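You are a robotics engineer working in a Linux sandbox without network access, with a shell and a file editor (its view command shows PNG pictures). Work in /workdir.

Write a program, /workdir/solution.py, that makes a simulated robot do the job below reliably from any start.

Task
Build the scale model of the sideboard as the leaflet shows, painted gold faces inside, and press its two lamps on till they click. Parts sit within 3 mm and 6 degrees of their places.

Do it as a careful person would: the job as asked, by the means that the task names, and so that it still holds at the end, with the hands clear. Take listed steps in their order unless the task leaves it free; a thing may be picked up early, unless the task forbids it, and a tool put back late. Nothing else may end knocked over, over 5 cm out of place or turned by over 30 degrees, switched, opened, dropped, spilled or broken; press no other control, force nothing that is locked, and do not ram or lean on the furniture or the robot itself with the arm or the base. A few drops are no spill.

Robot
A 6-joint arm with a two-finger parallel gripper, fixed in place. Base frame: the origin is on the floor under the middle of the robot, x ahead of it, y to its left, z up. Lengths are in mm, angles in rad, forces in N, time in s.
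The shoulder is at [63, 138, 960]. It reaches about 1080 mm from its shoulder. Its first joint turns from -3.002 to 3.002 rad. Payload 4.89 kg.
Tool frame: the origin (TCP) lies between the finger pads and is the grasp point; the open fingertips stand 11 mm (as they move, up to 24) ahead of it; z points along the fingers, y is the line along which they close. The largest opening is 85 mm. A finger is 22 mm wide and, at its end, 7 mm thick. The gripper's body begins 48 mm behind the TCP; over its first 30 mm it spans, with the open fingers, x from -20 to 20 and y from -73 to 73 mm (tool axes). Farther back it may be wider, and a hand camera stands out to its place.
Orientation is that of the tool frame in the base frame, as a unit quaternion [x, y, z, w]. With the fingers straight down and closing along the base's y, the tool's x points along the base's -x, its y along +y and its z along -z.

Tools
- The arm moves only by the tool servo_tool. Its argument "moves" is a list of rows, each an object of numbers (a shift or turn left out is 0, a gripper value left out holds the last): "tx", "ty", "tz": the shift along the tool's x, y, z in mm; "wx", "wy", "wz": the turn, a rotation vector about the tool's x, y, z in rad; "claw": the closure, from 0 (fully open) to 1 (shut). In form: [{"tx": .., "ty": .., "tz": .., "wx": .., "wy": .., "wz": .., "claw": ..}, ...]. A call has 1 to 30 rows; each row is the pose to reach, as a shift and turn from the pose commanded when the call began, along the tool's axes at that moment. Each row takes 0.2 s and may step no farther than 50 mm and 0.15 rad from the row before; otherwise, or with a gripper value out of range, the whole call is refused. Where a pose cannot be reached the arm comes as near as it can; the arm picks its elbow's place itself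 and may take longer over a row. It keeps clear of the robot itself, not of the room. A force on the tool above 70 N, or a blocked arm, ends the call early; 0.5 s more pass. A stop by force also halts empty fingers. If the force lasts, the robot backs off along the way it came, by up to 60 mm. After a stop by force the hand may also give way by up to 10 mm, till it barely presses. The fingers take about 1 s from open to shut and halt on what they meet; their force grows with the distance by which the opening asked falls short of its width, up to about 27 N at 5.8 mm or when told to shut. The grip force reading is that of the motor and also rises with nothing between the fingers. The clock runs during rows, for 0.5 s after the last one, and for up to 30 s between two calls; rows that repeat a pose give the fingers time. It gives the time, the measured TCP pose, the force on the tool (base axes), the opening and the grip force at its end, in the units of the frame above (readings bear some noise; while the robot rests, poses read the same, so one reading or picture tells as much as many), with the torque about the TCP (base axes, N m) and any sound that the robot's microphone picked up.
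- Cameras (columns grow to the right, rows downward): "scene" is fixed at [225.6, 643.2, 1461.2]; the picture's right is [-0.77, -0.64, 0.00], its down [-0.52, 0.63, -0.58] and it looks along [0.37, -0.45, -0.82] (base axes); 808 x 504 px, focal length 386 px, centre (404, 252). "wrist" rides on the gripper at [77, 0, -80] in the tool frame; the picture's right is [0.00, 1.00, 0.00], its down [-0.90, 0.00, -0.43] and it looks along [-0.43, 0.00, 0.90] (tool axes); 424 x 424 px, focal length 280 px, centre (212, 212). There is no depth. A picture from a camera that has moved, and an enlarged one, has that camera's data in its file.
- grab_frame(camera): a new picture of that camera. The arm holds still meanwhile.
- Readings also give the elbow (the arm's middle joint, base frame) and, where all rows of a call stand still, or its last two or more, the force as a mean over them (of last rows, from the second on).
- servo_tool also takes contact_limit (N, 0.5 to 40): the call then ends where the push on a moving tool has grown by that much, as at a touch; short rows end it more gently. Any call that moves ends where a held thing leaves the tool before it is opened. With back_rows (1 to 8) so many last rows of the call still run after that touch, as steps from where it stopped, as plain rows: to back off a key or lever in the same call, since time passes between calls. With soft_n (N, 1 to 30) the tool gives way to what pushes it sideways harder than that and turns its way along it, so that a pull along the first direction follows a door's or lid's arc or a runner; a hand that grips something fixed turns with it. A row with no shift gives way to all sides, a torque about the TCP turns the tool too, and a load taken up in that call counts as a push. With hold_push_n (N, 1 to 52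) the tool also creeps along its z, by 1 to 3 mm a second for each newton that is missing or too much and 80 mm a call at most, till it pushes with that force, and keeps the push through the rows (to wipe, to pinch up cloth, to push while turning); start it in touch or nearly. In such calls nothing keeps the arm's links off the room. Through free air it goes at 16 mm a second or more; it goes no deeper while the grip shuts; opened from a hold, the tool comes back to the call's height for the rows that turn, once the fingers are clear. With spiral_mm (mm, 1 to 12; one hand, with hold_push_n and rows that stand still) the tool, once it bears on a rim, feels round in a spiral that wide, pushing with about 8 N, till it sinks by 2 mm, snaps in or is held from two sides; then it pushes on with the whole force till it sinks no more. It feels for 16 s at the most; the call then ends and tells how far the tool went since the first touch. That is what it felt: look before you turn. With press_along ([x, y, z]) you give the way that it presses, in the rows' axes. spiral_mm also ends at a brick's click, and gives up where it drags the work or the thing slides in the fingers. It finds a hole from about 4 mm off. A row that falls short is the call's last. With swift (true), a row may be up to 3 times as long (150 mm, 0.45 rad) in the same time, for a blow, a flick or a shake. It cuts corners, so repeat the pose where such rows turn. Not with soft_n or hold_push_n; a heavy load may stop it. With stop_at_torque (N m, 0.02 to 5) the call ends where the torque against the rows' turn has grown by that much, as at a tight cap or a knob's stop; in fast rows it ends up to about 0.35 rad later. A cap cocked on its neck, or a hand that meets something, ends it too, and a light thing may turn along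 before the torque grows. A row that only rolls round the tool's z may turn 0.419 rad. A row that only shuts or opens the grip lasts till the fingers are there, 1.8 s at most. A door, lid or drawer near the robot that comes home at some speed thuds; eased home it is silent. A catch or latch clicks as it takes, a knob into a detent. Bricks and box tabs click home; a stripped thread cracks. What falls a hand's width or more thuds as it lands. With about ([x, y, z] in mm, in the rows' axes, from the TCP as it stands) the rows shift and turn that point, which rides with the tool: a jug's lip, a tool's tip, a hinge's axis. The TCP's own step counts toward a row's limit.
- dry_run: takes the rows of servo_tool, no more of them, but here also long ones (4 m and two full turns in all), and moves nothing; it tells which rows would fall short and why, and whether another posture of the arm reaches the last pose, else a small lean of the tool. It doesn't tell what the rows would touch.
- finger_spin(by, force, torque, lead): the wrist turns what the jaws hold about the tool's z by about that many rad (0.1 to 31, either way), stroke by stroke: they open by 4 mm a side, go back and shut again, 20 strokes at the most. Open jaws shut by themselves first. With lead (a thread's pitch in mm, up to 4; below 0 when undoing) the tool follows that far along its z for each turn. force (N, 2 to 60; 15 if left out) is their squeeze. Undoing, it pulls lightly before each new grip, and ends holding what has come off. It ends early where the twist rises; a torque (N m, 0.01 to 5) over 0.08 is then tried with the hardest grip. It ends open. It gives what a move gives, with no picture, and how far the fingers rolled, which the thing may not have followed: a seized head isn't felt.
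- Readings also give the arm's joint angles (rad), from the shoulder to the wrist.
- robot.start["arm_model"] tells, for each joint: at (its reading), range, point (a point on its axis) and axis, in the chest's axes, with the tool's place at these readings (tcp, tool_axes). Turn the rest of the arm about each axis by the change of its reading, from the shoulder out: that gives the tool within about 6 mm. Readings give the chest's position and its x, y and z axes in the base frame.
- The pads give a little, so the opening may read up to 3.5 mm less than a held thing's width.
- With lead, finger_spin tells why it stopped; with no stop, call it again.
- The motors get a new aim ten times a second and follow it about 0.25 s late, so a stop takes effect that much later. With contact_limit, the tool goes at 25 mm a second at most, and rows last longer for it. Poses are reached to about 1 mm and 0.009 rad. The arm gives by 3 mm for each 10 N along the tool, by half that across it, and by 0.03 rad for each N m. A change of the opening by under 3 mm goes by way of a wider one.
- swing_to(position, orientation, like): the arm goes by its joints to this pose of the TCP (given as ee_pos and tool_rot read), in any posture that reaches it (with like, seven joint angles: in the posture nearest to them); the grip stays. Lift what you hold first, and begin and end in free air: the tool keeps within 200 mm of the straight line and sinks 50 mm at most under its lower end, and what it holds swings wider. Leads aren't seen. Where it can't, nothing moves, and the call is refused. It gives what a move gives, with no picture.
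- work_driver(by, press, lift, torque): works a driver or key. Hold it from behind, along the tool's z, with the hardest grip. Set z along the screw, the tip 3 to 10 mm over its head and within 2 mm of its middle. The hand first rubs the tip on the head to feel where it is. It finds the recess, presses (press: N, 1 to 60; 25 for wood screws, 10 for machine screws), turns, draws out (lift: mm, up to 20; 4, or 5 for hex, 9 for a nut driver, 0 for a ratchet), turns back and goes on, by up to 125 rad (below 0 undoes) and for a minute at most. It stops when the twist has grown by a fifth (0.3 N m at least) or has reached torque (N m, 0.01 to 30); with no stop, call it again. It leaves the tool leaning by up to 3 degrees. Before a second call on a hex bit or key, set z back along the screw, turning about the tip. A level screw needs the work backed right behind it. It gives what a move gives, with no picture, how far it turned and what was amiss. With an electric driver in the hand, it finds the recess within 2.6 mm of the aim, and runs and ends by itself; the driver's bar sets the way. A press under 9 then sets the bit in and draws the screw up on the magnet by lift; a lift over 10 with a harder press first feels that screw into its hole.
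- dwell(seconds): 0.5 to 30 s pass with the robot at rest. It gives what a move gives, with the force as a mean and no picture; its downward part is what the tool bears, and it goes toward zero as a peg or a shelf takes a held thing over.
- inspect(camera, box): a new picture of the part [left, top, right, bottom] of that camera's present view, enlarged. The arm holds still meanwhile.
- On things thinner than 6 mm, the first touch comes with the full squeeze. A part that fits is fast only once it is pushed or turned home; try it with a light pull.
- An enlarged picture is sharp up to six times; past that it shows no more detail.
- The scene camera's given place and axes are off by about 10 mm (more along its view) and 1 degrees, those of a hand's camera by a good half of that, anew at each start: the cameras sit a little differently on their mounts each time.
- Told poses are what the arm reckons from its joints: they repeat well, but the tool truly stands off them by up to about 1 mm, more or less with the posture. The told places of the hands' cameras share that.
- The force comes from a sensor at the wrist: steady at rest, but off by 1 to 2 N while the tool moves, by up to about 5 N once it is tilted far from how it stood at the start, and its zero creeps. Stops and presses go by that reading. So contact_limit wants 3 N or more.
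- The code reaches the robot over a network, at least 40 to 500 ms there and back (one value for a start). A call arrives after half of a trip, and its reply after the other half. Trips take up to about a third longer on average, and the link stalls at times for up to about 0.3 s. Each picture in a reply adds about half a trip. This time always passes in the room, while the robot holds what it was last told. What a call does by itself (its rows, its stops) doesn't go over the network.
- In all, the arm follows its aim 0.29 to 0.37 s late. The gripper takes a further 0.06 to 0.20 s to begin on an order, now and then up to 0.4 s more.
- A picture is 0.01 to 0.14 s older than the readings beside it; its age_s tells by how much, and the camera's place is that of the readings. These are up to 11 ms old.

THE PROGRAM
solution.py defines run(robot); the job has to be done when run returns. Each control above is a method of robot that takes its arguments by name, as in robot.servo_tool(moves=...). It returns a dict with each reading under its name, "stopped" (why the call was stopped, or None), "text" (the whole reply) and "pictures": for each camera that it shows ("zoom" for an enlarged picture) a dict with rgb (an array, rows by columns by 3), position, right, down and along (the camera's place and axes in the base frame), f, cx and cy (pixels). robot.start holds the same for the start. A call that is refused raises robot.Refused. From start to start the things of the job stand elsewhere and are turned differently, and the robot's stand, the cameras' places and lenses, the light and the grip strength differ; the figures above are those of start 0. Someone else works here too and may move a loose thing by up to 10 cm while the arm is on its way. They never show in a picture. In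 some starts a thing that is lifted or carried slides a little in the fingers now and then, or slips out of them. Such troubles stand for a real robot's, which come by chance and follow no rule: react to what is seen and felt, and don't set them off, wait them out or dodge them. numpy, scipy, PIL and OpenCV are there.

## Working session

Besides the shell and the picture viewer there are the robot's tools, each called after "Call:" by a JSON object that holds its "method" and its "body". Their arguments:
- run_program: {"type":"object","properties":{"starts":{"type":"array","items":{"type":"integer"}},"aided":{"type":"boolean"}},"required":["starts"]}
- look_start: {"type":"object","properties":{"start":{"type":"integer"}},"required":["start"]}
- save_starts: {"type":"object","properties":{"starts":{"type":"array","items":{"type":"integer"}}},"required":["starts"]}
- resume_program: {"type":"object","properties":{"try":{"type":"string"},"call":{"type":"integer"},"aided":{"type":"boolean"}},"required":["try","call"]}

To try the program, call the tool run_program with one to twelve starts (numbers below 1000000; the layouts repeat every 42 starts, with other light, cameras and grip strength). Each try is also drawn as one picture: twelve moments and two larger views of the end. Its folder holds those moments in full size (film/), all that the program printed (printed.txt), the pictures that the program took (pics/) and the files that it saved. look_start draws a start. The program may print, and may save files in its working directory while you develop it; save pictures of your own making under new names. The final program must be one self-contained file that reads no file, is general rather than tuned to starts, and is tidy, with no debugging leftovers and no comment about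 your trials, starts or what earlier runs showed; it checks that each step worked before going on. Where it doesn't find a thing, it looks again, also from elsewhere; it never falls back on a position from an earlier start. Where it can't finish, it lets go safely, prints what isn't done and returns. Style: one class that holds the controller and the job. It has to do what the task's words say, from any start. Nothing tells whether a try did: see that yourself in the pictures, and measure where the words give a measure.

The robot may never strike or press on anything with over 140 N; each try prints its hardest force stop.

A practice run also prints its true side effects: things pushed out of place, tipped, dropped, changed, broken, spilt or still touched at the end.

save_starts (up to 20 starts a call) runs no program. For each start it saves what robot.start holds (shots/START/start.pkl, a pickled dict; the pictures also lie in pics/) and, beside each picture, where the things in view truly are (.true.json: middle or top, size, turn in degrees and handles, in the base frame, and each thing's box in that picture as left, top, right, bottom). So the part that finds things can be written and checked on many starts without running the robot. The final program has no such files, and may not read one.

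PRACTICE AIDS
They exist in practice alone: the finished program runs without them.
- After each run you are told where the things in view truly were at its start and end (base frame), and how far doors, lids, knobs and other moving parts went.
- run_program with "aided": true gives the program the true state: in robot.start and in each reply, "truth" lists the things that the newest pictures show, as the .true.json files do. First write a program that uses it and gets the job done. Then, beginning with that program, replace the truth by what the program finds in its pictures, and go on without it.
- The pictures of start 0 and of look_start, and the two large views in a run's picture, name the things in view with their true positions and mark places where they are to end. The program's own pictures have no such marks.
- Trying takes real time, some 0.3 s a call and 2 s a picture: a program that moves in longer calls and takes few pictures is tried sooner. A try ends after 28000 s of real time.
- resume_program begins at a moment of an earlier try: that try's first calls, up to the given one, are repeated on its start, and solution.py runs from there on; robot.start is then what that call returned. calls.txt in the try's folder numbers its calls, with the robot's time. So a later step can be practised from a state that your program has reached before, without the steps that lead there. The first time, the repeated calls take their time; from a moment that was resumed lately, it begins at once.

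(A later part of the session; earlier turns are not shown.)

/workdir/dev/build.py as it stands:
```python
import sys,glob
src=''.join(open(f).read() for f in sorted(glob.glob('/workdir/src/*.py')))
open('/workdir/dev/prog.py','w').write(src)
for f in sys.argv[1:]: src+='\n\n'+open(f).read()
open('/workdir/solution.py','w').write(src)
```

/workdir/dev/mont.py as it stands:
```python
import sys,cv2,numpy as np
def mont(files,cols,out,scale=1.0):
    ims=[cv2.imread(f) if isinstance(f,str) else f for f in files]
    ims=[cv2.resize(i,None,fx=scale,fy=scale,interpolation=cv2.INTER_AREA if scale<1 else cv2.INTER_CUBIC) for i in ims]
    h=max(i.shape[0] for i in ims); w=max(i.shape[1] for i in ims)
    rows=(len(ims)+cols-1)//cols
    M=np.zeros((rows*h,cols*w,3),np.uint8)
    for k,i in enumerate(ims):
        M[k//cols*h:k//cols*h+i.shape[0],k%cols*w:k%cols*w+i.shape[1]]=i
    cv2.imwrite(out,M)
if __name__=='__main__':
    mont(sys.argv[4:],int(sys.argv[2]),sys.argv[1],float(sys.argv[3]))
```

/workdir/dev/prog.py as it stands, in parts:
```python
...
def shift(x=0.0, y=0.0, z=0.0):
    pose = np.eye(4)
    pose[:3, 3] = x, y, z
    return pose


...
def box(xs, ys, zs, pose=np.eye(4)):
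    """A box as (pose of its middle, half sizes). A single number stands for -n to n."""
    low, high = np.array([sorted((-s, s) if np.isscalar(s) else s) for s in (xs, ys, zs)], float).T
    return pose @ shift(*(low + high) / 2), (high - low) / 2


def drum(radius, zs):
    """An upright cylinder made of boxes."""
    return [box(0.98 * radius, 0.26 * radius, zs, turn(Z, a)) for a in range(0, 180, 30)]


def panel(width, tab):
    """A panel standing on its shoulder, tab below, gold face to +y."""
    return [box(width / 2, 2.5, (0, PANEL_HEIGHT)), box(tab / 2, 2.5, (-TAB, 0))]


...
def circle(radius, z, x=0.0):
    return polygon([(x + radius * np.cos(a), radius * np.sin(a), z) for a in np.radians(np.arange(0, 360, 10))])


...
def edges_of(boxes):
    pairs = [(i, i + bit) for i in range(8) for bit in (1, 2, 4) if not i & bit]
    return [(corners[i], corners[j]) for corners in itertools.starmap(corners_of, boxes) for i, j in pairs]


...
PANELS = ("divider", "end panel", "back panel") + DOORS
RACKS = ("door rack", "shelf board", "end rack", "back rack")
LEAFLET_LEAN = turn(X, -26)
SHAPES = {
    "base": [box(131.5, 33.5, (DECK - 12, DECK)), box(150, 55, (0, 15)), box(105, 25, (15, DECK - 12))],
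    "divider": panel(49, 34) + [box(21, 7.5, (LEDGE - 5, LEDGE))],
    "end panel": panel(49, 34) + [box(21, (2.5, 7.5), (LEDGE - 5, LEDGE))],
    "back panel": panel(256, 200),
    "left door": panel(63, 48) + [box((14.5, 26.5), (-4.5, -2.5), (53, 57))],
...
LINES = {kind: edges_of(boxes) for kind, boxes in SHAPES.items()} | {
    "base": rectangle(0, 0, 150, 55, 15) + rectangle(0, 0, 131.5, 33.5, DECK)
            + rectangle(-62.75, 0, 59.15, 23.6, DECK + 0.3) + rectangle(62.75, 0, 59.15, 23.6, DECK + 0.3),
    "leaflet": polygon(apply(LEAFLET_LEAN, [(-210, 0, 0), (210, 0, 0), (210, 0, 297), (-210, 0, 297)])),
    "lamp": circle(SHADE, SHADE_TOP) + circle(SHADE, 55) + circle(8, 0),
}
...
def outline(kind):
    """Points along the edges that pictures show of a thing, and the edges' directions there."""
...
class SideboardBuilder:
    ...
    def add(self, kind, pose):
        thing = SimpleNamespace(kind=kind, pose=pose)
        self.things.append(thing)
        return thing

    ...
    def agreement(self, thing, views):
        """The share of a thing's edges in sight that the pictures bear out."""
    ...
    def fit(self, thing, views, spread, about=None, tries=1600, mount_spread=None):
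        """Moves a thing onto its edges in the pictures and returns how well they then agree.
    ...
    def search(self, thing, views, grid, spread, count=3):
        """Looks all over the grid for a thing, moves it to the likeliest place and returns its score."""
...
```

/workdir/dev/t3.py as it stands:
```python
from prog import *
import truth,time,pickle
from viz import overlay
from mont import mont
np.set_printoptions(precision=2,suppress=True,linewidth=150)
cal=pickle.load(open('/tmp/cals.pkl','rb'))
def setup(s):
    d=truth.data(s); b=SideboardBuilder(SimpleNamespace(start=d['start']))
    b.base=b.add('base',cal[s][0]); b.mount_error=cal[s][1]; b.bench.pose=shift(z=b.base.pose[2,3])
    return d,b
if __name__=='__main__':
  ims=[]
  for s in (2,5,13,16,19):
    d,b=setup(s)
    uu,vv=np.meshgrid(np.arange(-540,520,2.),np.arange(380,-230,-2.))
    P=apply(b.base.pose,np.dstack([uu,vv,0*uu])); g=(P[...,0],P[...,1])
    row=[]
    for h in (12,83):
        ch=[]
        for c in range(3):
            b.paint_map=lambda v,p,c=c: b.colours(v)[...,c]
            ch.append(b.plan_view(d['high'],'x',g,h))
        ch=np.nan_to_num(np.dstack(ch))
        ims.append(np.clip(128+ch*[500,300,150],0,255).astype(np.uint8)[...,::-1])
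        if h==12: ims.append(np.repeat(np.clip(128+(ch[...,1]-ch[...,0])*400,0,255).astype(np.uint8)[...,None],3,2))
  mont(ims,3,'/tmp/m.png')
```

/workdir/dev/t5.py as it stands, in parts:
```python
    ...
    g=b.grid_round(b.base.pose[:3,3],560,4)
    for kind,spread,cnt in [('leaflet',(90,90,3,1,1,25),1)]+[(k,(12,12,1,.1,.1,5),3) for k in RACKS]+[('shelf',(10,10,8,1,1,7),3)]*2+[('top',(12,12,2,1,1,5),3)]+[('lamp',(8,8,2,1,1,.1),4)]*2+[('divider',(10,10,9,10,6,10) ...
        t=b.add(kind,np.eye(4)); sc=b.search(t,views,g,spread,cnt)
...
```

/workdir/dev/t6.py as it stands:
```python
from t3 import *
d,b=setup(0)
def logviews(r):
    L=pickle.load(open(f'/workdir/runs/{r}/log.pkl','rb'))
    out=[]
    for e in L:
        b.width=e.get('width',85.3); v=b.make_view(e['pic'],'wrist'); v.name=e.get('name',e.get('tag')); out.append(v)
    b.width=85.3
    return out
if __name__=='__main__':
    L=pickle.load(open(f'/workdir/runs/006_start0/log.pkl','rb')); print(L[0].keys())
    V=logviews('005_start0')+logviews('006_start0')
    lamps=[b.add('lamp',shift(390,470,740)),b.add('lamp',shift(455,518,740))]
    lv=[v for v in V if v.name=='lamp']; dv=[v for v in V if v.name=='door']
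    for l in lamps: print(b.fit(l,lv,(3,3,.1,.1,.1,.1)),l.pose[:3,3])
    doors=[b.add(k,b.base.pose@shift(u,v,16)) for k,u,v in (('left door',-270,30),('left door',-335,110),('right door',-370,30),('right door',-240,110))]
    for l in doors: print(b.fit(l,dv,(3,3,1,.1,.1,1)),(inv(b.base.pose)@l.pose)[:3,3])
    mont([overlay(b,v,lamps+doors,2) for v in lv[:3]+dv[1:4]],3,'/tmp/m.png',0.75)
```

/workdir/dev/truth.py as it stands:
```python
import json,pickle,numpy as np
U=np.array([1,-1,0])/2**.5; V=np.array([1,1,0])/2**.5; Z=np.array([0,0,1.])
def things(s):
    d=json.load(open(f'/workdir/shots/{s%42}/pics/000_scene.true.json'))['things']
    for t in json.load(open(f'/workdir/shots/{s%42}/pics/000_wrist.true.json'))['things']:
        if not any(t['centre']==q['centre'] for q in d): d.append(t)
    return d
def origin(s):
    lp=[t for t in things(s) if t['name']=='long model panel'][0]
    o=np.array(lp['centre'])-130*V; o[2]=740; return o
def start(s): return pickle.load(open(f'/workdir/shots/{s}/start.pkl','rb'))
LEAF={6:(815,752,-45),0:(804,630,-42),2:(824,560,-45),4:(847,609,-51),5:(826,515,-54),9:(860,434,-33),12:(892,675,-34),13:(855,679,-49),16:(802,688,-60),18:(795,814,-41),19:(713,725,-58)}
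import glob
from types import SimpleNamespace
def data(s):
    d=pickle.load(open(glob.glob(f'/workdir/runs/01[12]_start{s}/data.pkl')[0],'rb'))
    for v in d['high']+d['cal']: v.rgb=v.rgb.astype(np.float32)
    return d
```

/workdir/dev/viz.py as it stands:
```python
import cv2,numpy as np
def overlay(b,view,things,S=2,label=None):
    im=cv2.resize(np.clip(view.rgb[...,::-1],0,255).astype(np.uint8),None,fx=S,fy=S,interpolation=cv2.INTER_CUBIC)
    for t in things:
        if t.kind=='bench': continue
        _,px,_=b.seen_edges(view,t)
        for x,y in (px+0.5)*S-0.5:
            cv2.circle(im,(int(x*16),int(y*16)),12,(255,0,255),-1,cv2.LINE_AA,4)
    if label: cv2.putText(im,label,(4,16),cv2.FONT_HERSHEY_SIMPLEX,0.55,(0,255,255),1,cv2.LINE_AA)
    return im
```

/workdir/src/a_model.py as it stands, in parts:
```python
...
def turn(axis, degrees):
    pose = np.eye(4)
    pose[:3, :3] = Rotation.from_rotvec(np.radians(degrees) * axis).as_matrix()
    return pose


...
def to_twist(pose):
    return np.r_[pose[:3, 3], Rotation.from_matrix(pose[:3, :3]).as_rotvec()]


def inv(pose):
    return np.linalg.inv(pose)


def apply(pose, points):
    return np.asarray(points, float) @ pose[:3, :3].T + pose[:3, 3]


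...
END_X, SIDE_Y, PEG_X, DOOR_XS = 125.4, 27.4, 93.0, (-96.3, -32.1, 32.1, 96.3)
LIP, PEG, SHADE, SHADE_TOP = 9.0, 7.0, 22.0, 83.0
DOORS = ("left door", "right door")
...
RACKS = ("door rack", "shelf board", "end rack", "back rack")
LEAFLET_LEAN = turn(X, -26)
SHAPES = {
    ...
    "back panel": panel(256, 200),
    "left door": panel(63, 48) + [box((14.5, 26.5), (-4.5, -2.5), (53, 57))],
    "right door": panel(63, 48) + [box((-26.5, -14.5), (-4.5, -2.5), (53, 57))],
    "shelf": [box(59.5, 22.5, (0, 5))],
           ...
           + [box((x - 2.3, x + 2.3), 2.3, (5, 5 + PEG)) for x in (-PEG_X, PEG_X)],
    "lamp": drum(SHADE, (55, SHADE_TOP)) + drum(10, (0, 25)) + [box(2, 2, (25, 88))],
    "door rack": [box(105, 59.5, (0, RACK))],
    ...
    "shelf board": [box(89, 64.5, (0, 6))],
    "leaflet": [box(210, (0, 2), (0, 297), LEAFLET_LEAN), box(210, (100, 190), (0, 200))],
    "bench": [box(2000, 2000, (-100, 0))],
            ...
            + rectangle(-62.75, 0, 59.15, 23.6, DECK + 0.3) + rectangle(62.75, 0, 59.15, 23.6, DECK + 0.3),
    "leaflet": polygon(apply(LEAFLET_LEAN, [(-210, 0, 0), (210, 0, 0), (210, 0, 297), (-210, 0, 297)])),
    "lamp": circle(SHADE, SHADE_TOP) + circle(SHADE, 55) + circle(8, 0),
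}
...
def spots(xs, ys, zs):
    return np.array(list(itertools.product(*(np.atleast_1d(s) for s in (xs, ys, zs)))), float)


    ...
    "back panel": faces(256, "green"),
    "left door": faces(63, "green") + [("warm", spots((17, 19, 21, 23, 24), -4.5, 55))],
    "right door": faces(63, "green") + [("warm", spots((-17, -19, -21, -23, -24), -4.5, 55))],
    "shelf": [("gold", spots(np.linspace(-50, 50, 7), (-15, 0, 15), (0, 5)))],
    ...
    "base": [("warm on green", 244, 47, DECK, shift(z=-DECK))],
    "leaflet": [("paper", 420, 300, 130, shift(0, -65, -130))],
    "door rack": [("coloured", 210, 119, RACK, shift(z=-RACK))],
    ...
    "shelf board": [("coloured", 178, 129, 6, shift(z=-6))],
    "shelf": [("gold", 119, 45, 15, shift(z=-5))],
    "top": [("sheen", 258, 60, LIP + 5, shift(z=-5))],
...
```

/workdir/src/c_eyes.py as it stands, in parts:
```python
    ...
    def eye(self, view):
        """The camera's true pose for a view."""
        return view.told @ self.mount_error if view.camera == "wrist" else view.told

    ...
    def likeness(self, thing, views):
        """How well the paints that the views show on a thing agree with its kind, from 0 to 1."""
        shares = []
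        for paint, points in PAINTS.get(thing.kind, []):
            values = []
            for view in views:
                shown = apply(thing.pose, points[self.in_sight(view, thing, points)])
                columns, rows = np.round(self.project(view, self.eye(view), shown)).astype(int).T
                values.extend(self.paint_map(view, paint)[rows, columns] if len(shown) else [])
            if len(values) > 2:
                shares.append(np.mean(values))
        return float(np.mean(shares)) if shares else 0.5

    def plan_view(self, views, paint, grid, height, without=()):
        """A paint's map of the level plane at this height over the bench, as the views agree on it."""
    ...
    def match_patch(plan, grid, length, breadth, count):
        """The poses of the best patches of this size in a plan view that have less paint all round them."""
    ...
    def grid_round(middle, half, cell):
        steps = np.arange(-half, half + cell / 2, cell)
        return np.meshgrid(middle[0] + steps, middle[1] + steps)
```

View /tmp/m.png

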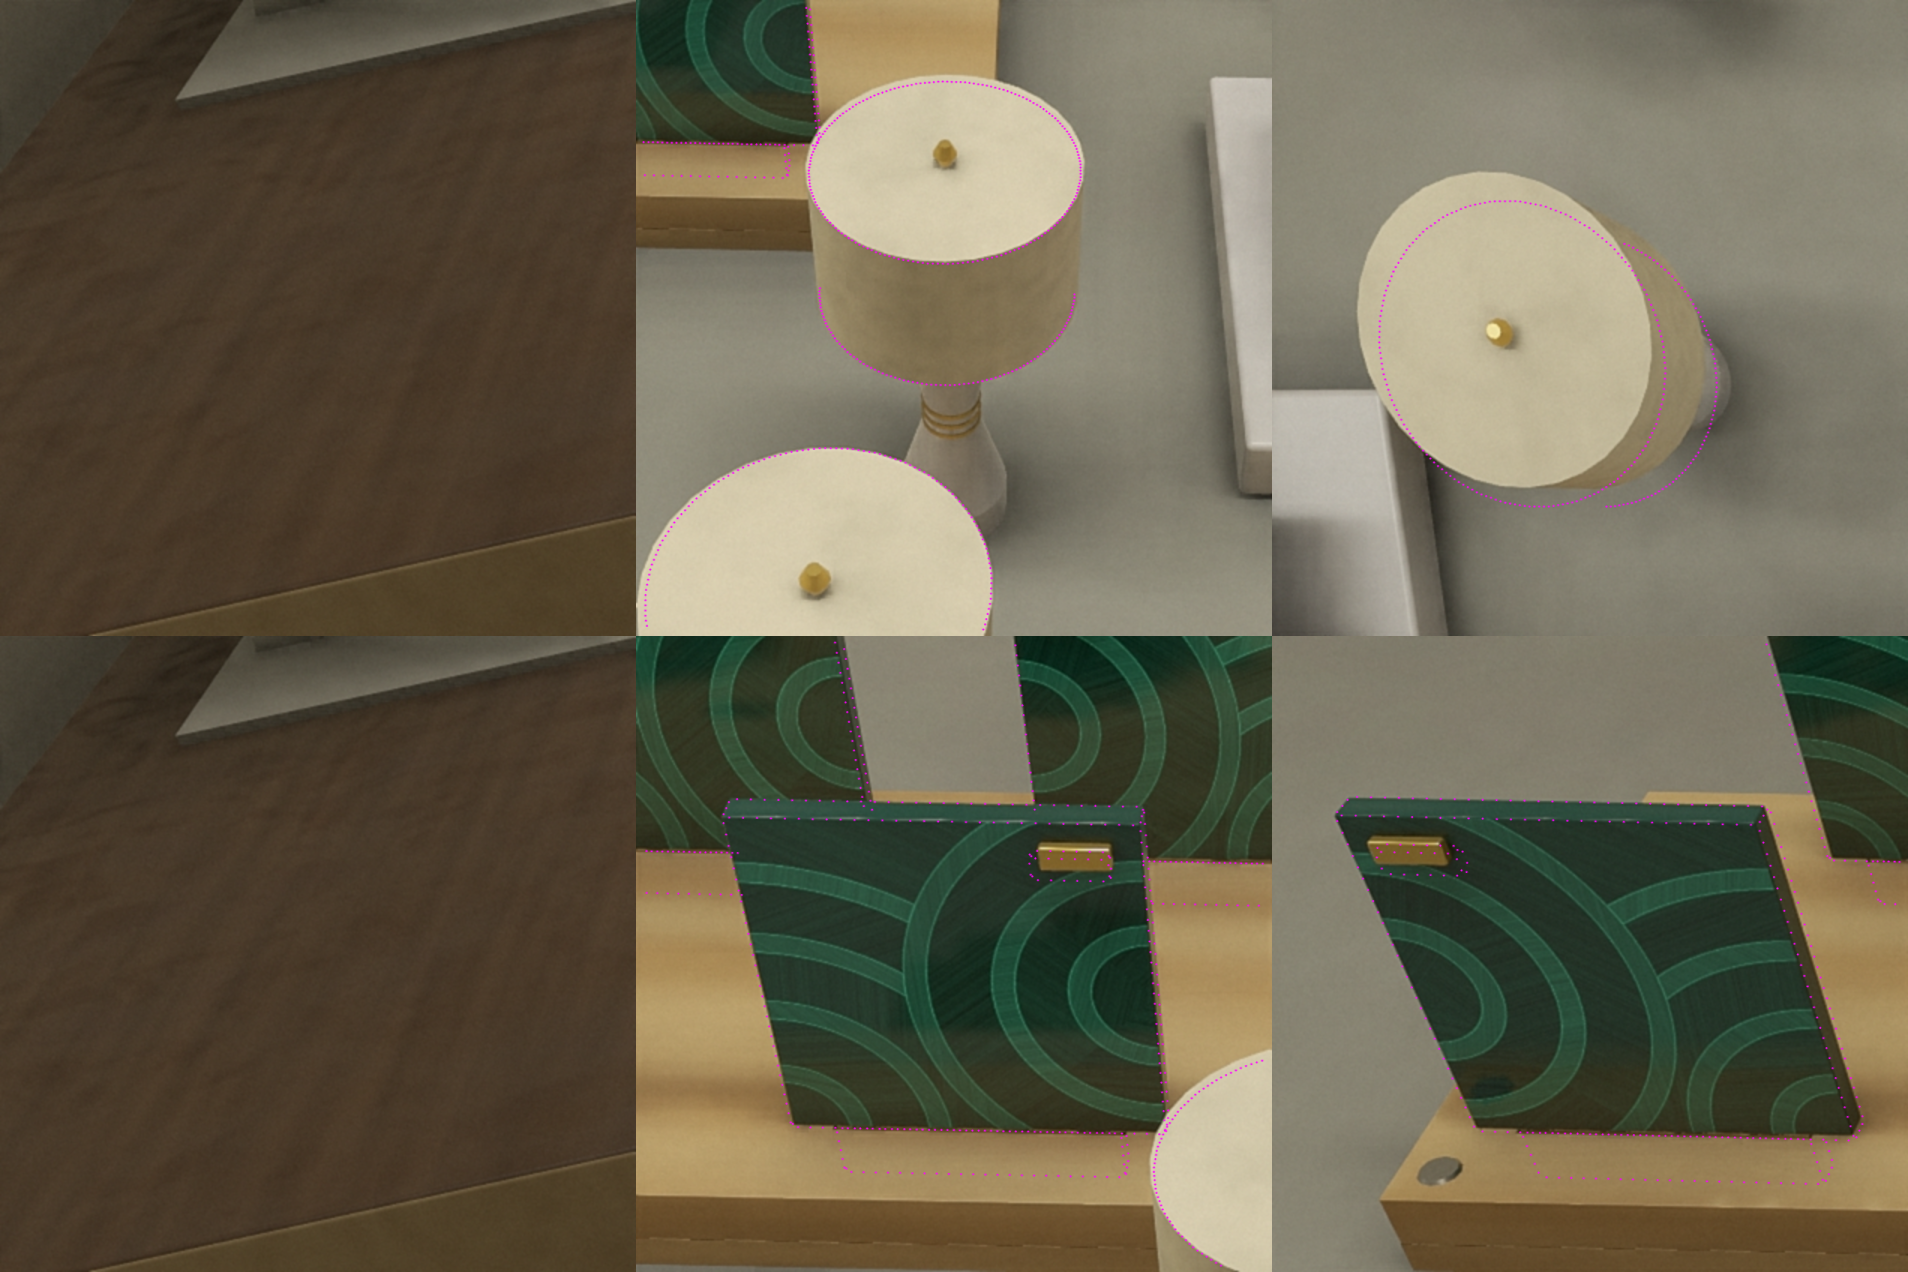

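```bash
cd /workdir/dev; cat > t7.py <<'EOF'
from t6 import *
import prog
from scipy.optimize import minimize
V=logviews('006_start0'); W=logviews('008_start0')
lv=[v for v in V if v.name=='lamp']+[v for v in W if v.name in('lamp_pre','lamp_grip')]
SHAPES['lamp']=drum(21.5,(59,87))+drum(7,(0,20))
lamps=[b.add('lamp',shift(390,470,740)),b.add('lamp',shift(455,518,740))]
def setl(z1,z0,r0,r1,zz):
    LINES['lamp']=circle(22,z1)+circle(22,z0)+circle(r0,0)+circle(r1,zz); outline.cache_clear()
best=[]
for z1 in (86,87,88,89):
  for z0 in (56,57,58,59,60):
    setl(z1,z0,8,10.5,8); sc=[]
    for l,p in zip(lamps,((390,470),(455,518))):
        l.pose=shift(*p,739.6); sc.append(b.fit(l,lv[:3]+d['high'][:2],(3,3,.01,.1,.1,.1)))
    best.append((round(sum(sc),2),z1,z0,lamps[0].pose[:2,3].copy(),lamps[1].pose[:2,3].copy()))
for x in sorted(best,key=lambda x:-x[0])[:5]: print(x)
_,z1,z0,_,_=max(best,key=lambda x:x[0]); setl(z1,z0,8,10.5,8)
ims=[]
for v in lv+[v for v in W if v.name=='lamp_hover'][:0]:
    for l,p in zip(lamps,((390,470),(455,518))):
        l.pose=shift(*p,739.6); b.fit(l,[v],(3,3,.01,.1,.1,.1))
    ims.append(overlay(b,v,lamps,2))
mont(ims,2,'/tmp/m.png',0.9)
# door handle
dv=[v for v in V if v.name=='door']
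door=b.add('left door',b.base.pose@shift(-270,30,16)); b.add('door rack',b.base.pose@shift(-305,69.5,0))
for v in dv[:3]:
    LINES['left door']=edges_of(panel(63,48)); outline.cache_clear(); door.pose=b.base.pose@shift(-270,30,16)
    b.fit(door,[v],(3,3,1,.3,.3,1)); res=[]
    for x0,x1,z0,z1 in itertools.product((15,15.5,16,16.5,17),(26,26.5,27,27.5),(54,54.5,55,55.5,56),(58,58.5,59,59.5)):
        LINES['left door']=edges_of([box((x0,x1),(-4.5,-2.5),(z0,z1))]); SHAPES['left door'][2]=box((x0,x1),(-4.5,-2.5),(z0,z1)); outline.cache_clear()
        res.append((round(b.agreement(door,[v]),2),x0,x1,z0,z1))
    print(sorted(res)[-3:])
EOF
python3 t7.py
```

```text
(1.28, 88, 59, array([389.98, 469.71]), array([454.97, 517.49]))
(1.26, 87, 59, array([390.06, 469.79]), array([455.05, 517.53]))
(1.26, 88, 60, array([390.05, 469.78]), array([454.98, 517.53]))
(1.25, 87, 60, array([390.07, 469.79]), array([455.04, 517.57]))
(1.22, 88, 58, array([389.63, 469.3 ]), array([454.99, 517.54]))
[(0.7, 15.5, 27, 55, 58.5), (0.7, 16.5, 27, 55, 58.5), (0.75, 16, 27, 55, 58.5)]
[(0.0, 17, 27.5, 56, 58.5), (0.0, 17, 27.5, 56, 59), (0.0, 17, 27.5, 56, 59.5)]
[(0.53, 17, 26.5, 55.5, 59.5), (0.53, 17, 27, 54.5, 59.5), (0.53, 17, 27, 55, 59.5)]
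```

View /tmp/m.png

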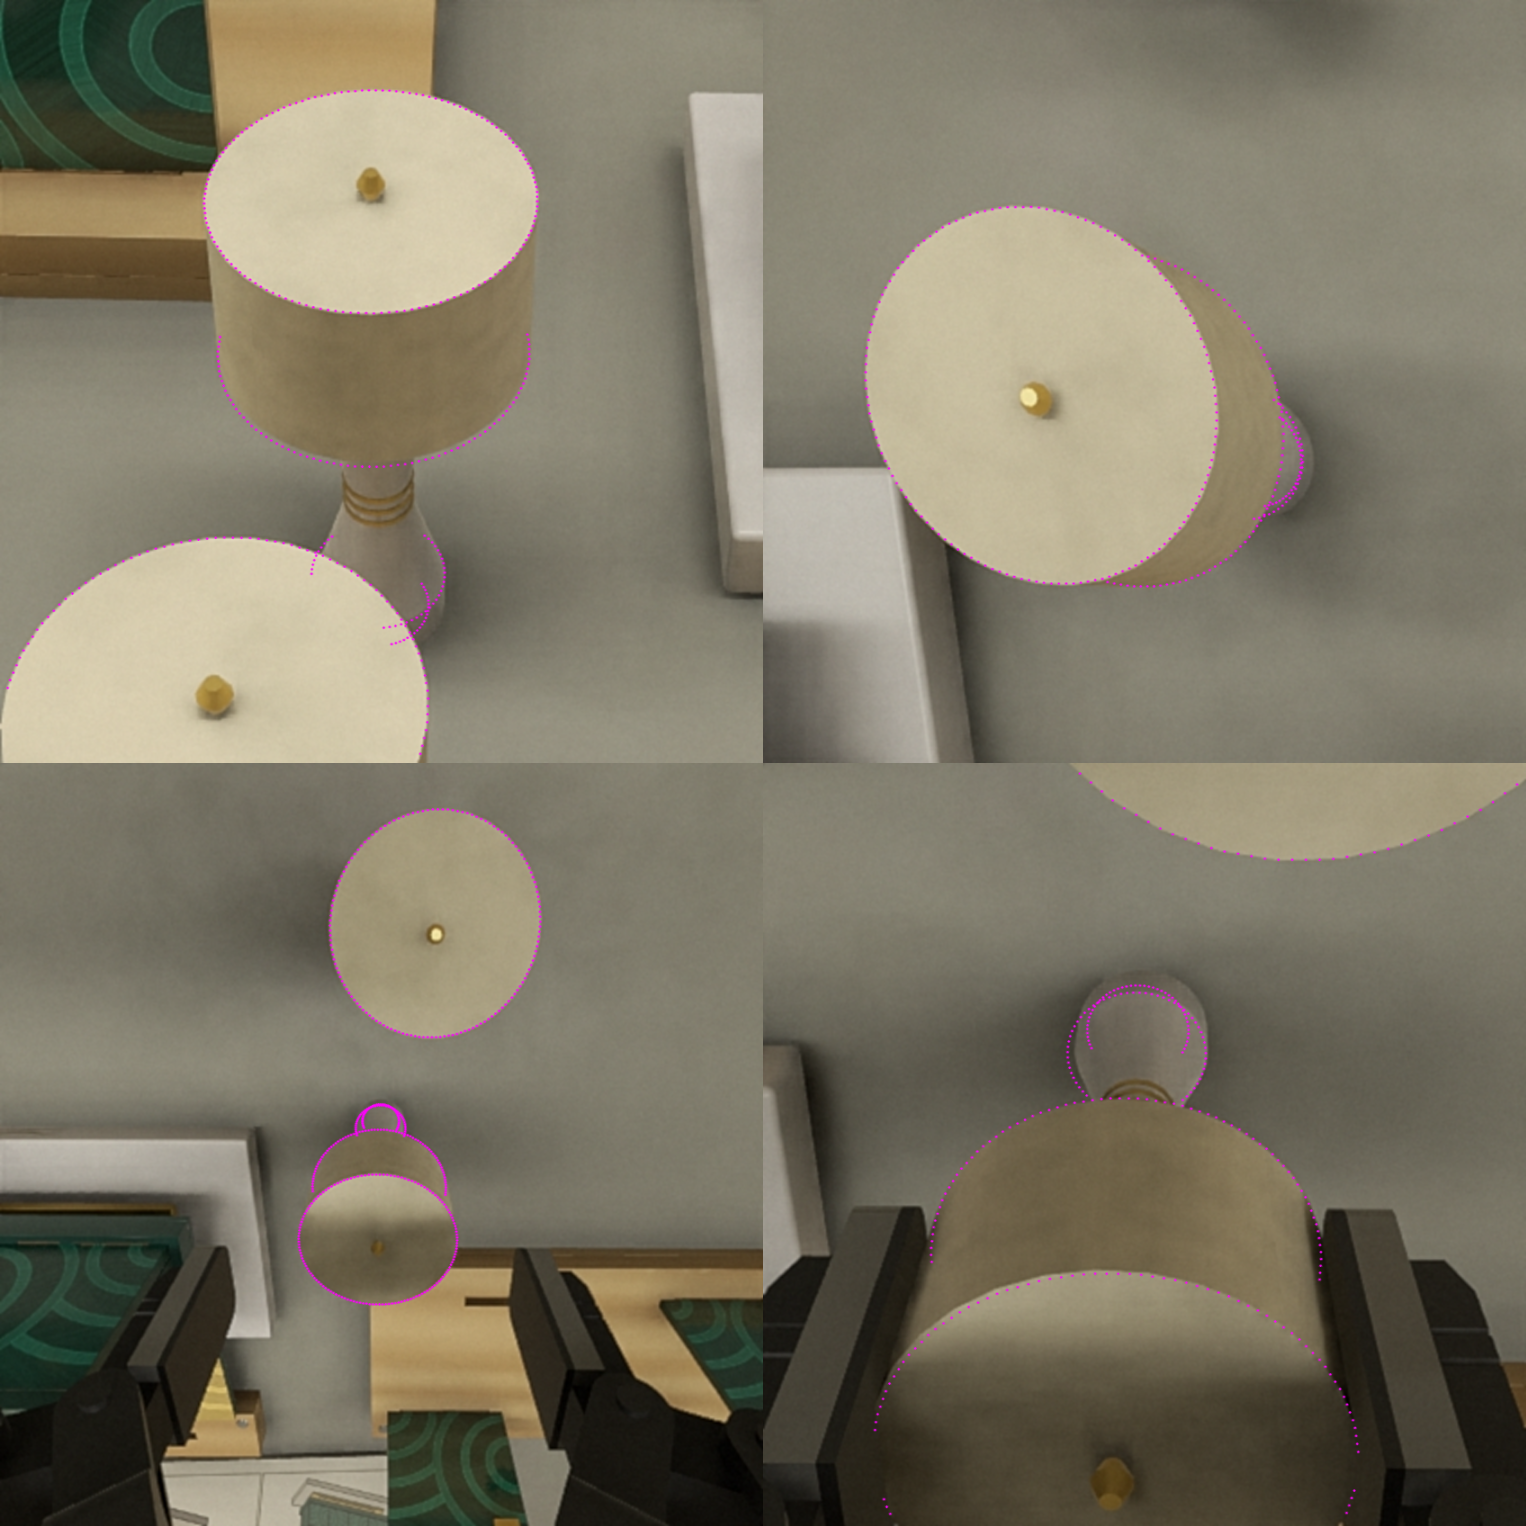

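```bash
cd /workdir; python3 - <<'EOF'
p='src/a_model.py'
s=open(p).read()
s=s.replace("LIP, PEG, SHADE, SHADE_TOP = 9.0, 7.0, 22.0, 83.0","LIP, PEG, SHADE, SHADE_TOP = 9.0, 7.0, 22.0, 88.0")
s=s.replace('drum(SHADE, (55, SHADE_TOP)) + drum(10, (0, 25)) + [box(2, 2, (25, 88))]','drum(SHADE, (60, SHADE_TOP)) + drum(10, (0, 10)) + [box(4, 4, (10, 60))]')
s=s.replace('circle(SHADE, 55) + circle(8, 0)','circle(SHADE, 60) + circle(10, 0)')
s=s.replace('box((14.5, 26.5), (-4.5, -2.5), (53, 57))','box((16, 27), (-4.5, -2.5), (55, 58.7))').replace('box((-26.5, -14.5), (-4.5, -2.5), (53, 57))','box((-27, -16), (-4.5, -2.5), (55, 58.7))')
s=s.replace('spots((17, 19, 21, 23, 24), -4.5, 55)','spots((18, 20, 21.5, 23, 25), -4.5, 57)').replace('spots((-17, -19, -21, -23, -24), -4.5, 55)','spots((-18, -20, -21.5, -23, -25), -4.5, 57)')
open(p,'w').write(s)
p='src/c_eyes.py'
s=open(p).read()
s=s.replace("if shares else 0.5","if shares else 1.0")
open(p,'w').write(s)
EOF
python3 dev/build.py; cd dev; cat > t8.py <<'EOF'
from t3 import *
ims=[]
SHAPES['leaflet']=SHAPES['leaflet'][:1]
for s in (13,5,19):
    d,b=setup(s); views=d['high']
    x,y,yaw=truth.LEAF[s]; T=shift(x,y,740)@turn(Z,yaw)
    t=b.add('leaflet',T@shift(0,-122,0)); t.pose=t.pose
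    sc=b.fit(t,views,(15,25,4,6,1,2),tries=6000); R=inv(T)@t.pose; print(sc,R[:3,3],np.degrees(to_twist(R)[3:]))
    ims+=[overlay(b,views[i],[t],1) for i in (2,3,4)]
    g=b.grid_round(b.base.pose[:3,3],560,2.65); ims.append(np.repeat((np.nan_to_num(b.plan_view(views,'paper',g,130),nan=.3)*255).astype(np.uint8)[...,None],3,2))
mont(ims,4,'/tmp/m.png')
EOF
python3 t8.py
```

```text
0.8738320961568614 [  0.96 -99.58   9.48] [-5.45  0.05  0.06]
0.831669965180926 [  1.89 -93.63   0.43] [-2.34 -0.29 -0.17]
0.8575179202790985 [  0.36 -95.25   4.03] [-3.95  0.09 -0.29]
```

View /tmp/m.png

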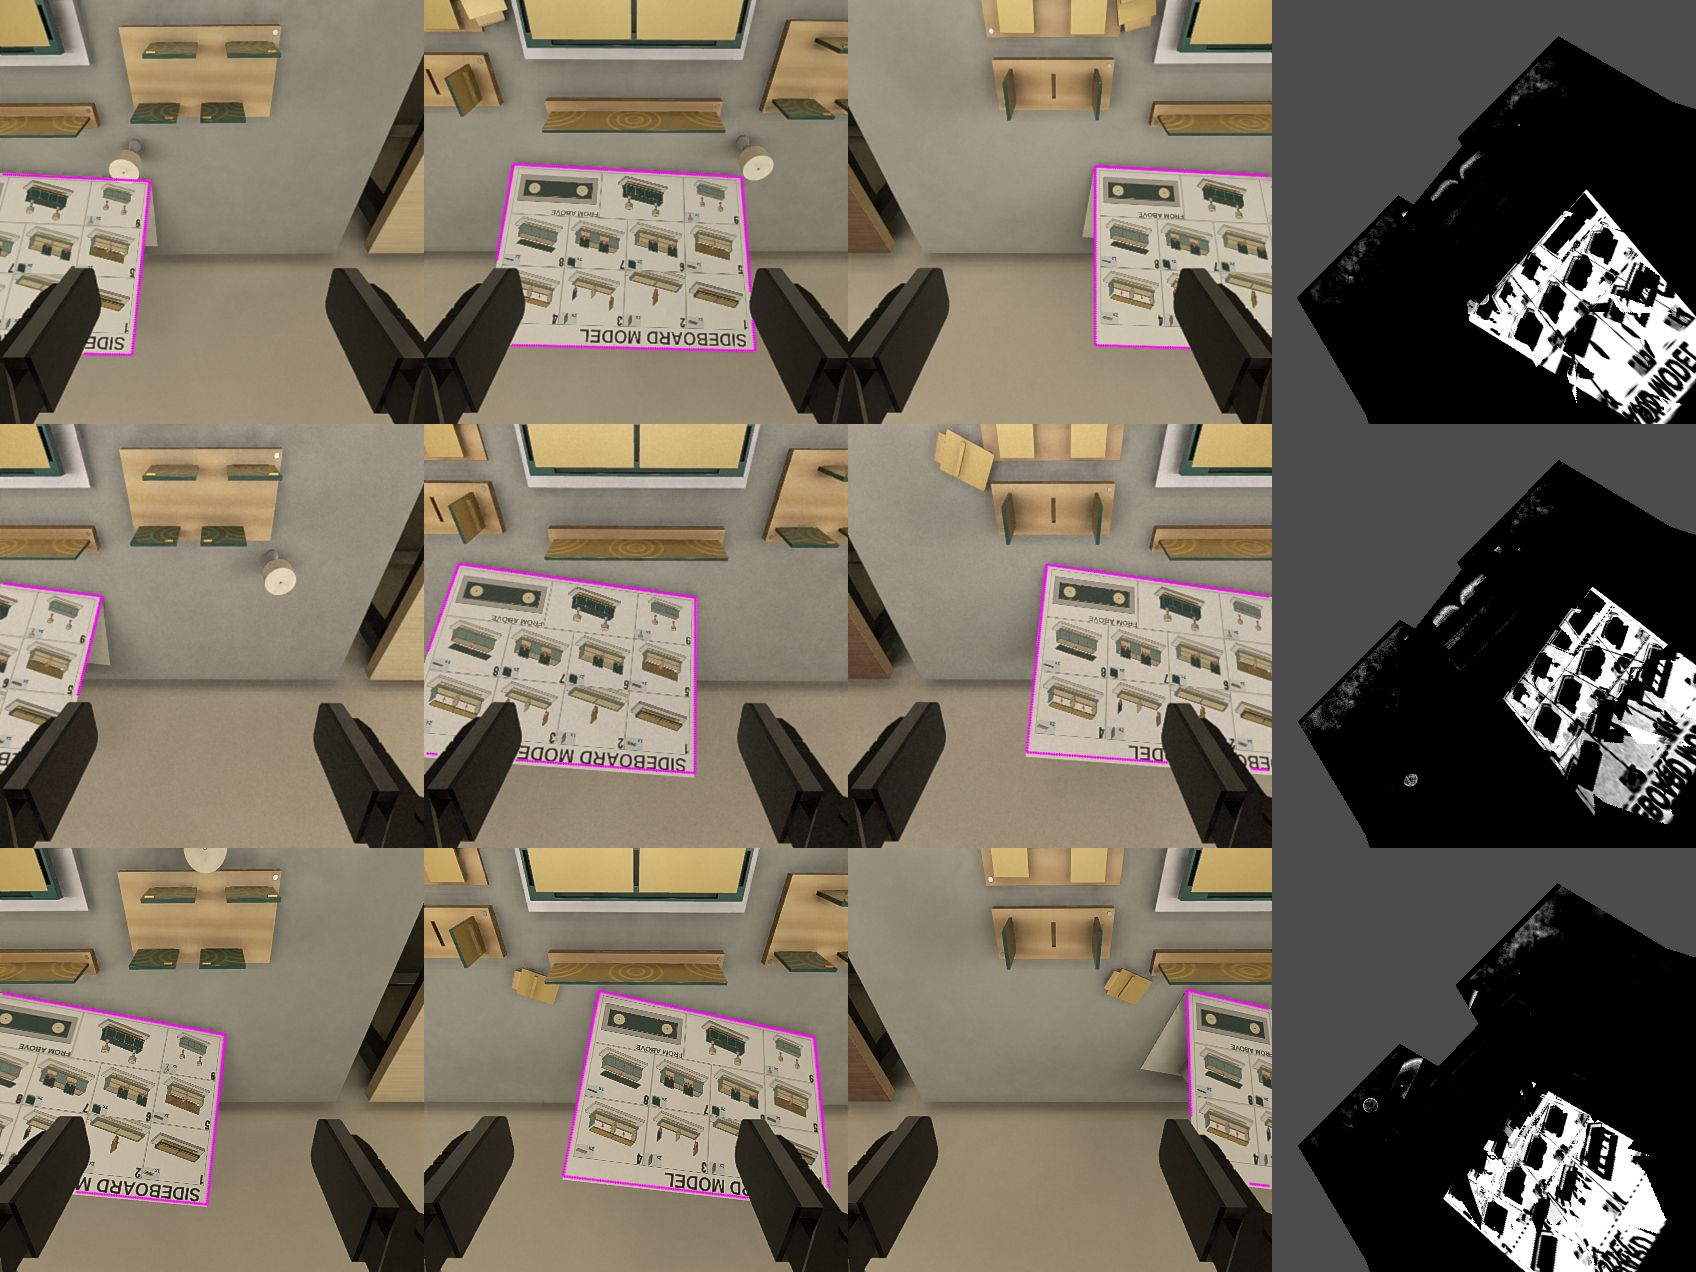

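```bash
cd /workdir; python3 - <<'EOF'
p='src/a_model.py'
s=open(p).read()
s=s.replace("turn(X, -26)","turn(X, -30)").replace("(0, 297), LEAFLET_LEAN), box(210, (100, 190), (0, 200))","(0, 306), LEAFLET_LEAN), box(210, (105, 185), (0, 180))").replace("(210, 0, 297), (-210, 0, 297)","(210, 0, 306), (-210, 0, 306)")
s=s.replace('("paper", 420, 300, 130, shift(0, -65, -130))','("paper", 425, 130, 20, shift(0, -60, -20))')
s=s.replace('''"shelf": [("gold", 119, 45, 15, shift(z=-5))],''','''"shelf": [("gold", 119, 45, 20, shift(z=-5))],''')
open(p,'w').write(s)
EOF
python3 dev/build.py; cd dev; sed -i "s/('leaflet',(90,90,3,1,1,25),1)/('leaflet',(45,45,2,1,.5,10),2)/; s/('shelf',(10,10,8,1,1,7),3)/('shelf',(10,10,1,1,1,7),3)/" t5.py; python3 t5.py | grep -E "start|leaflet|lamp|shelf  |divider"
```

```text
start 0
  leaflet     0.72 [-32.02 168.93   0.78   2.91] [  -0.39 -100.84    0.33] [-0.2  -0.12  0.16]
  shelf       0.86 [335.43 -40.47  14.68 -90.15] [ 0.8  -0.08 -0.27] -179.9 0 0
  shelf       0.73 [245.33 -39.51  14.74 -93.83] [ 0.49  0.04 -0.21] -179.6 0 0
  lamp        0.74 [-217.19 -136.57    0.28   44.75] [-0.18 -1.19 -0.18] -8.0 0 0
  lamp        0.66 [-204.63  -56.81    0.2    89.75] [-0.34 -1.29 -0.25] -93.0 0 0
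  divider     0.56 [190.63  80.28  11.37 -90.68] [ 0.86 -1.08  0.22] 0.6 98 98
start 2
  leaflet     0.24 [177.79 413.63  -1.3    2.26] [102.81  79.13  -2.32] [0.54 0.19 2.03]
  shelf       0.84 [336.84 -38.97  14.36 -86.94] [ 0.43 -0.43 -1.16] -180.2 0 0
  shelf       0.76 [242.51 -36.01  14.77 -89.83] [-0.91 -0.4  -0.75] -180.0 0 0
  lamp        0.76 [-167.69  180.32   -0.15   45.22] [ 0.55 -0.87 -1.17] 67.0 0 0
  lamp        0.75 [-234.73  -26.26    0.07  -71.78] [ 0.72  0.05 -0.95] -207.0 0 0
  divider     0.56 [151.18  72.33  18.48  81.69] [ 0.1  -0.17 -0.67] 0.5 90 90
start 4
  leaflet     0.80 [ -1.07 241.93  -1.87  -7.44] [  0.9  -93.29  -1.73] [ 0.32 -0.56 -1.46]
  shelf       0.84 [335.44 -40.12  13.96 -90.07] [ 0.49 -0.78 -0.4 ] -180.1 0 0
  shelf       0.78 [249.52 -44.18  14.3  -96.19] [-0.11 -0.9  -0.07] -180.2 0 0
  lamp        0.76 [-280.55 -143.85    0.29  -62.99] [-0.25 -0.42  0.43] -96.0 0 0
  lamp        0.70 [-444.45 -110.33    0.35   63.01] [-0.05 -0.01  0.48] -100.0 1 0
  divider     0.37 [  13.95  171.06   10.   -170.32] [ 0.46 -0.15 -0.56] -0.3 98 98
start 5
  leaflet     0.57 [ 95.01 205.05   0.53  -8.91] [  1.32 -99.24   0.49] [-0.06 -0.06  0.06]
  shelf       0.84 [335.86 -39.94  14.38 -89.9 ] [ 1.41 -0.93 -0.16] -179.9 0 0
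  shelf       0.75 [244.98 -40.06  14.22 -89.78] [ 0.09 -0.75 -0.32] -179.8 0 0
  lamp        0.82 [-418.19  160.9     0.56   90.03] [ 0.41 -0.74  0.52] -64.0 0 0
  lamp        0.74 [-292.77  -46.66    0.61   90.03] [ 0.32 -0.92  0.58] -113.0 0 0
  divider     0.62 [ 433.23   12.54    1.95 -116.03] [ 1.91 -1.19 -4.47] -0.1 86 88
start 6
  leaflet     0.26 [-51.37 385.59  -0.49  -0.17] [14.09 73.24 -0.4 ] [-0.04  0.05 -0.3 ]
  shelf       0.85 [335.41 -39.05  14.39 -89.91] [-0.3   1.14 -0.02] -180.0 0 0
  shelf       0.76 [238.6  -38.34  14.9  -91.04] [-0.09  1.24  0.48] -180.2 0 0
  lamp        0.93 [-295.84 -118.18    0.7    45.13] [0.02 1.51 0.78] -49.0 0 0
  lamp        0.70 [-259.41  164.05    0.4    45.13] [-0.1   1.62  0.49] -102.0 0 0
  divider     0.59 [ 159.01 -168.27   11.25  170.75] [-0.38  1.02  1.19] -0.4 97 98
start 9
  leaflet     0.06 [104.29 671.87   0.26  75.21] [137.52 330.53  -0.13] [-0.06 -0.08 63.01]
  shelf       0.80 [335.39 -38.3   14.09 -89.89] [ 1.28 -0.08 -0.8 ] -180.1 0 0
  shelf       0.75 [244.48 -38.99  14.85 -89.85] [-0.26  0.93 -0.04] -180.1 0 0
  lamp        0.89 [-321.38  -91.09    0.69  -62.8 ] [0.89 0.43 0.3 ] 65.0 0 0
  lamp        0.82 [-270.54  313.5    -0.09   63.2 ] [ 1.81 -0.46 -0.48] -96.0 0 0
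  divider     0.59 [ 280.51 -126.74   10.88  -54.84] [-0.52  0.1   0.12] -0.0 97 98
start 12
  leaflet     0.17 [  8.18 544.35  -0.74   3.77] [-41.62 243.89  -1.25] [ 0.24 -0.23 -7.07]
  shelf       0.79 [335.35 -40.35  14.15 -90.14] [ 0.6   0.17 -0.86] -180.0 0 0
  shelf       0.77 [244.5  -40.06  14.85 -90.28] [-0.61  1.42 -0.17] -180.1 0 0
  lamp        0.82 [-195.03  198.81    0.34   44.84] [-0.98  0.61 -0.17] -53.0 0 0
  lamp        0.80 [-378.66 -159.49    0.38   44.84] [-0.52  0.11 -0.13] 22.0 0 0
  divider     0.65 [ 437.16  -37.07    0.87 -125.86] [ 0.9   0.27 -5.52] 0.3 85 88
start 13
  leaflet     0.64 [  7.63 241.13   0.14  -3.68] [  1.09 -99.11  -0.74] [-0.13  0.03  0.09]
  shelf       0.78 [336.01 -40.17  14.44 -90.15] [ 0.5  -0.07 -0.94] -179.4 0 0
  shelf       0.77 [244.69 -39.47  14.74 -89.7 ] [-1.32  0.24 -0.64] -179.9 0 0
  lamp        0.74 [-186.46  182.91   -0.2    90.23] [-0.37 -1.09 -1.08] 170.0 0 0
  lamp        0.67 [-164.68 -101.67    0.22   72.23] [-0.8  -0.07 -0.66] -29.0 0 0
  divider     0.60 [182.19   3.8   14.55  11.95] [-1.65 -0.73  0.76] -0.3 94 96
start 16
  leaflet     0.81 [ 44.67 220.79  -2.77 -14.21] [ -1.55 -91.09  -2.56] [0.21 0.59 0.88]
  shelf       0.89 [335.48 -43.15  14.49 -95.27] [ 1.01 -1.43  0.2 ] -180.2 0 0
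  shelf       0.78 [244.79 -40.23  14.43 -90.06] [ 0.85 -0.35  0.14] -180.0 0 0
  lamp        0.82 [-395.36  178.62    0.64   44.9 ] [-0.1  -0.69  0.85] 171.0 0 0
  lamp        0.77 [-162.36 -112.81    0.39   62.9 ] [ 0.37 -1.07  0.59] -130.0 0 0
  divider     0.47 [ 18.65 109.06   9.87  23.36] [-1.53  3.88 -9.15] -0.5 93 90
start 18
  leaflet     0.62 [-65.91 244.03  -0.14   4.4 ] [  1.6  -98.6   -1.88] [0.05 0.07 0.23]
  shelf       0.86 [335.55 -38.61  14.71 -89.84] [ 1.04 -0.45 -1.54] -180.0 0 0
  shelf       0.74 [244.67 -39.39  14.27 -90.12] [-0.56  0.46 -1.98] -180.3 1 0
  lamp        0.76 [-190.96 -104.58    0.52   45.18] [-0.04  0.41 -1.22] 90.0 0 0
  lamp        0.75 [-427.43  104.09    0.3   -62.82] [ 0.57  0.17 -1.44] -7.0 0 0
  divider     0.26 [ 15.02 195.48   9.7  -89.42] [10.86 12.27 -1.33] -11.6 95 98
start 19
  leaflet     0.09 [-133.14  643.21    0.72 -101.17] [-84.21 311.14   0.58] [ -0.08   0.15 -88.35]
  shelf       0.86 [342.31 -45.65  14.38 -90.3 ] [ 0.75 -1.51 -0.25] -179.5 0 0
  shelf       0.80 [245.   -40.29  14.58 -89.72] [-0.05 -0.71 -0.06] -179.9 0 0
  lamp        0.92 [-292.96 -132.96    0.23  -62.82] [ 0.03 -0.96  0.09] -34.0 1 0
  lamp        0.71 [-315.62  -20.46    0.49   45.18] [0.81 0.47 0.35] -29.0 1 0
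  divider     0.57 [ 192.76  159.47   10.82 -115.87] [ 0.42 -1.54 -0.11] -0.0 98 98
```

```bash
cd /workdir/dev; cat > t9.py <<'EOF'
from t3 import *
ims=[]
for s in sorted(truth.LEAF):
    d,b=setup(s); views=d['high']
    g=b.grid_round(b.base.pose[:3,3],560,4)
    plan=b.plan_view(views,'paper',g,20,[b.base])
    im=np.repeat((np.nan_to_num(plan,nan=.3)*255).astype(np.uint8)[...,None],3,2).copy()
    for i,T in enumerate(b.match_patch(plan,g,425,130,3)):
        c=apply(T,[(-212,-65,0),(212,-65,0),(212,65,0),(-212,65,0)])[:,:2]
        cv2.polylines(im,[((c-[g[0][0,0],g[1][0,0]])/4).astype(np.int32)],True,[(0,0,255),(0,255,0),(255,0,0)][i])
    ims.append(im)
mont(ims,6,'/tmp/m.png')
EOF
python3 t9.py
```

```text
(no output)
```

View /tmp/m.png

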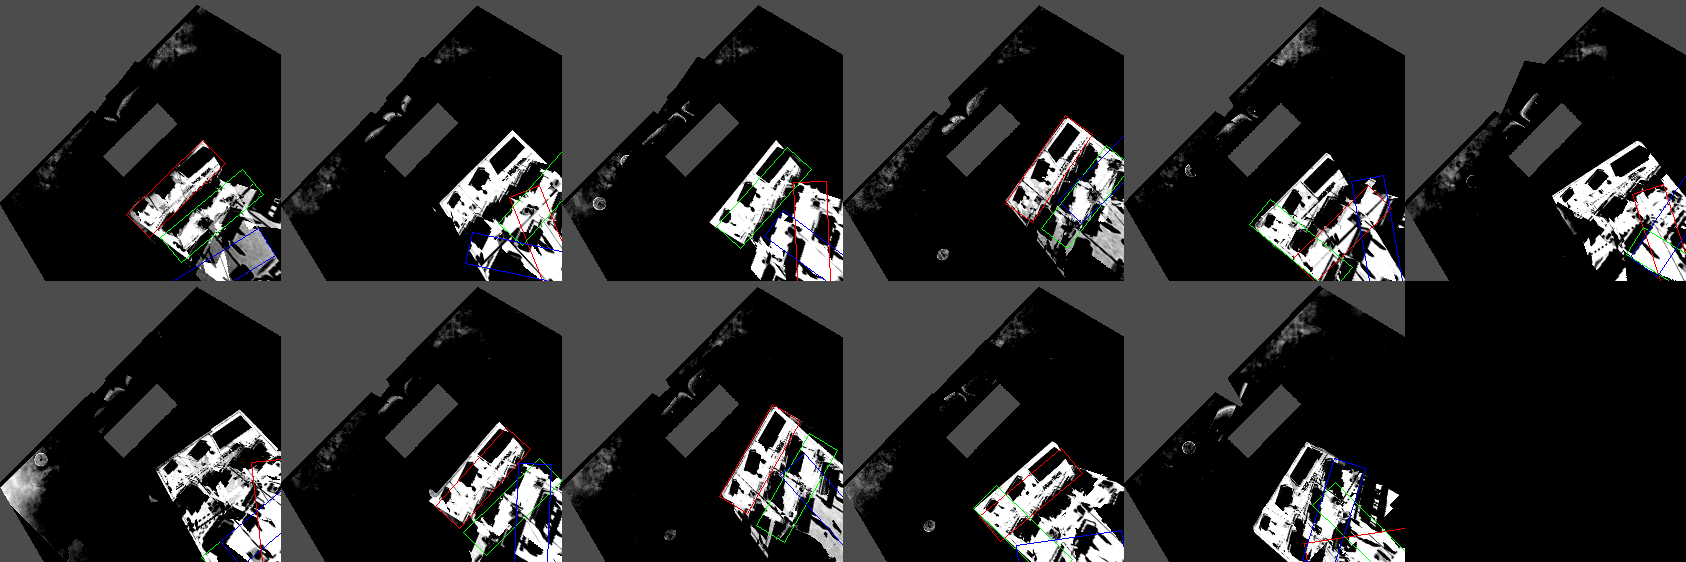

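```bash
cd /workdir; sed -i 's/("paper", 425, 130, 20, shift(0, -60, -20))/("paper", 415, 24, 8, shift(0, -14, -8))/' src/a_model.py; python3 dev/build.py; cd dev; cat > t9.py <<'EOF'
from t3 import *
for s in sorted(truth.LEAF):
    d,b=setup(s); views=d['high']
    g=b.grid_round(b.base.pose[:3,3],560,4)
    plan=b.plan_view(views,'paper',g,8,[b.base])
    x,y,yaw=truth.LEAF[s]; L=shift(x,y,0)@turn(Z,yaw)@shift(0,-85,0)
    print(s,[np.round(apply(inv(L),T[:3,3])[:2]).tolist() for T in b.match_patch(plan,g,415,24,5)],end=' ')
    t=b.add('leaflet',np.eye(4)); print(round(b.search(t,views,g,(40,25,1,1,.5,6),5),2),apply(inv(L),t.pose[:3,3])[:2])
EOF
python3 t9.py
```

```text
0 [[-5.0, 73.0], [-9.0, 113.0], [28.0, 216.0], [14.0, 112.0], [14.0, 219.0]] 0.27 [-20.87 105.42]
2 [[8.0, 238.0], [3.0, -6.0], [-88.0, 419.0], [-99.0, 407.0], [195.0, 192.0]] 0.67 [  1.67 -15.35]
4 [[1.0, -1.0], [-13.0, 83.0], [-24.0, 426.0], [9.0, 91.0], [163.0, 269.0]] 0.89 [ 1.88 -6.87]
5 [[196.0, 190.0], [196.0, 176.0], [195.0, 161.0], [195.0, 147.0], [197.0, 130.0]] 0.3 [206.93 197.38]
6 [[-3.0, 84.0], [-181.0, 194.0], [-20.0, 84.0], [-0.0, 2.0], [-181.0, 177.0]] 0.67 [ -0.02 -13.36]
9 [[6.0, -3.0], [146.0, 340.0], [132.0, 346.0], [119.0, 352.0], [61.0, 390.0]] 0.81 [ 1.58 -9.2 ]
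12 [[101.0, 415.0], [57.0, 473.0], [33.0, 509.0], [223.0, 155.0], [42.0, 496.0]] 0.26 [234.25 127.68]
13 [[-32.0, 411.0], [-6.0, 87.0], [-28.0, 397.0], [-0.0, 124.0], [-21.0, 381.0]] 0.26 [15.28 68.41]
16 [[160.0, 192.0], [161.0, 178.0], [145.0, 270.0], [165.0, 161.0], [146.0, 256.0]] 0.3 [161.02 237.24]
18 [[-0.0, -3.0], [-174.0, 190.0], [-175.0, 174.0], [-160.0, 187.0], [134.0, 379.0]] 0.61 [  1.6  -13.54]
19 [[19.0, 395.0], [-3.0, -2.0], [-39.0, 469.0], [17.0, 377.0], [33.0, 523.0]] 0.82 [-1.19 -8.7 ]
```

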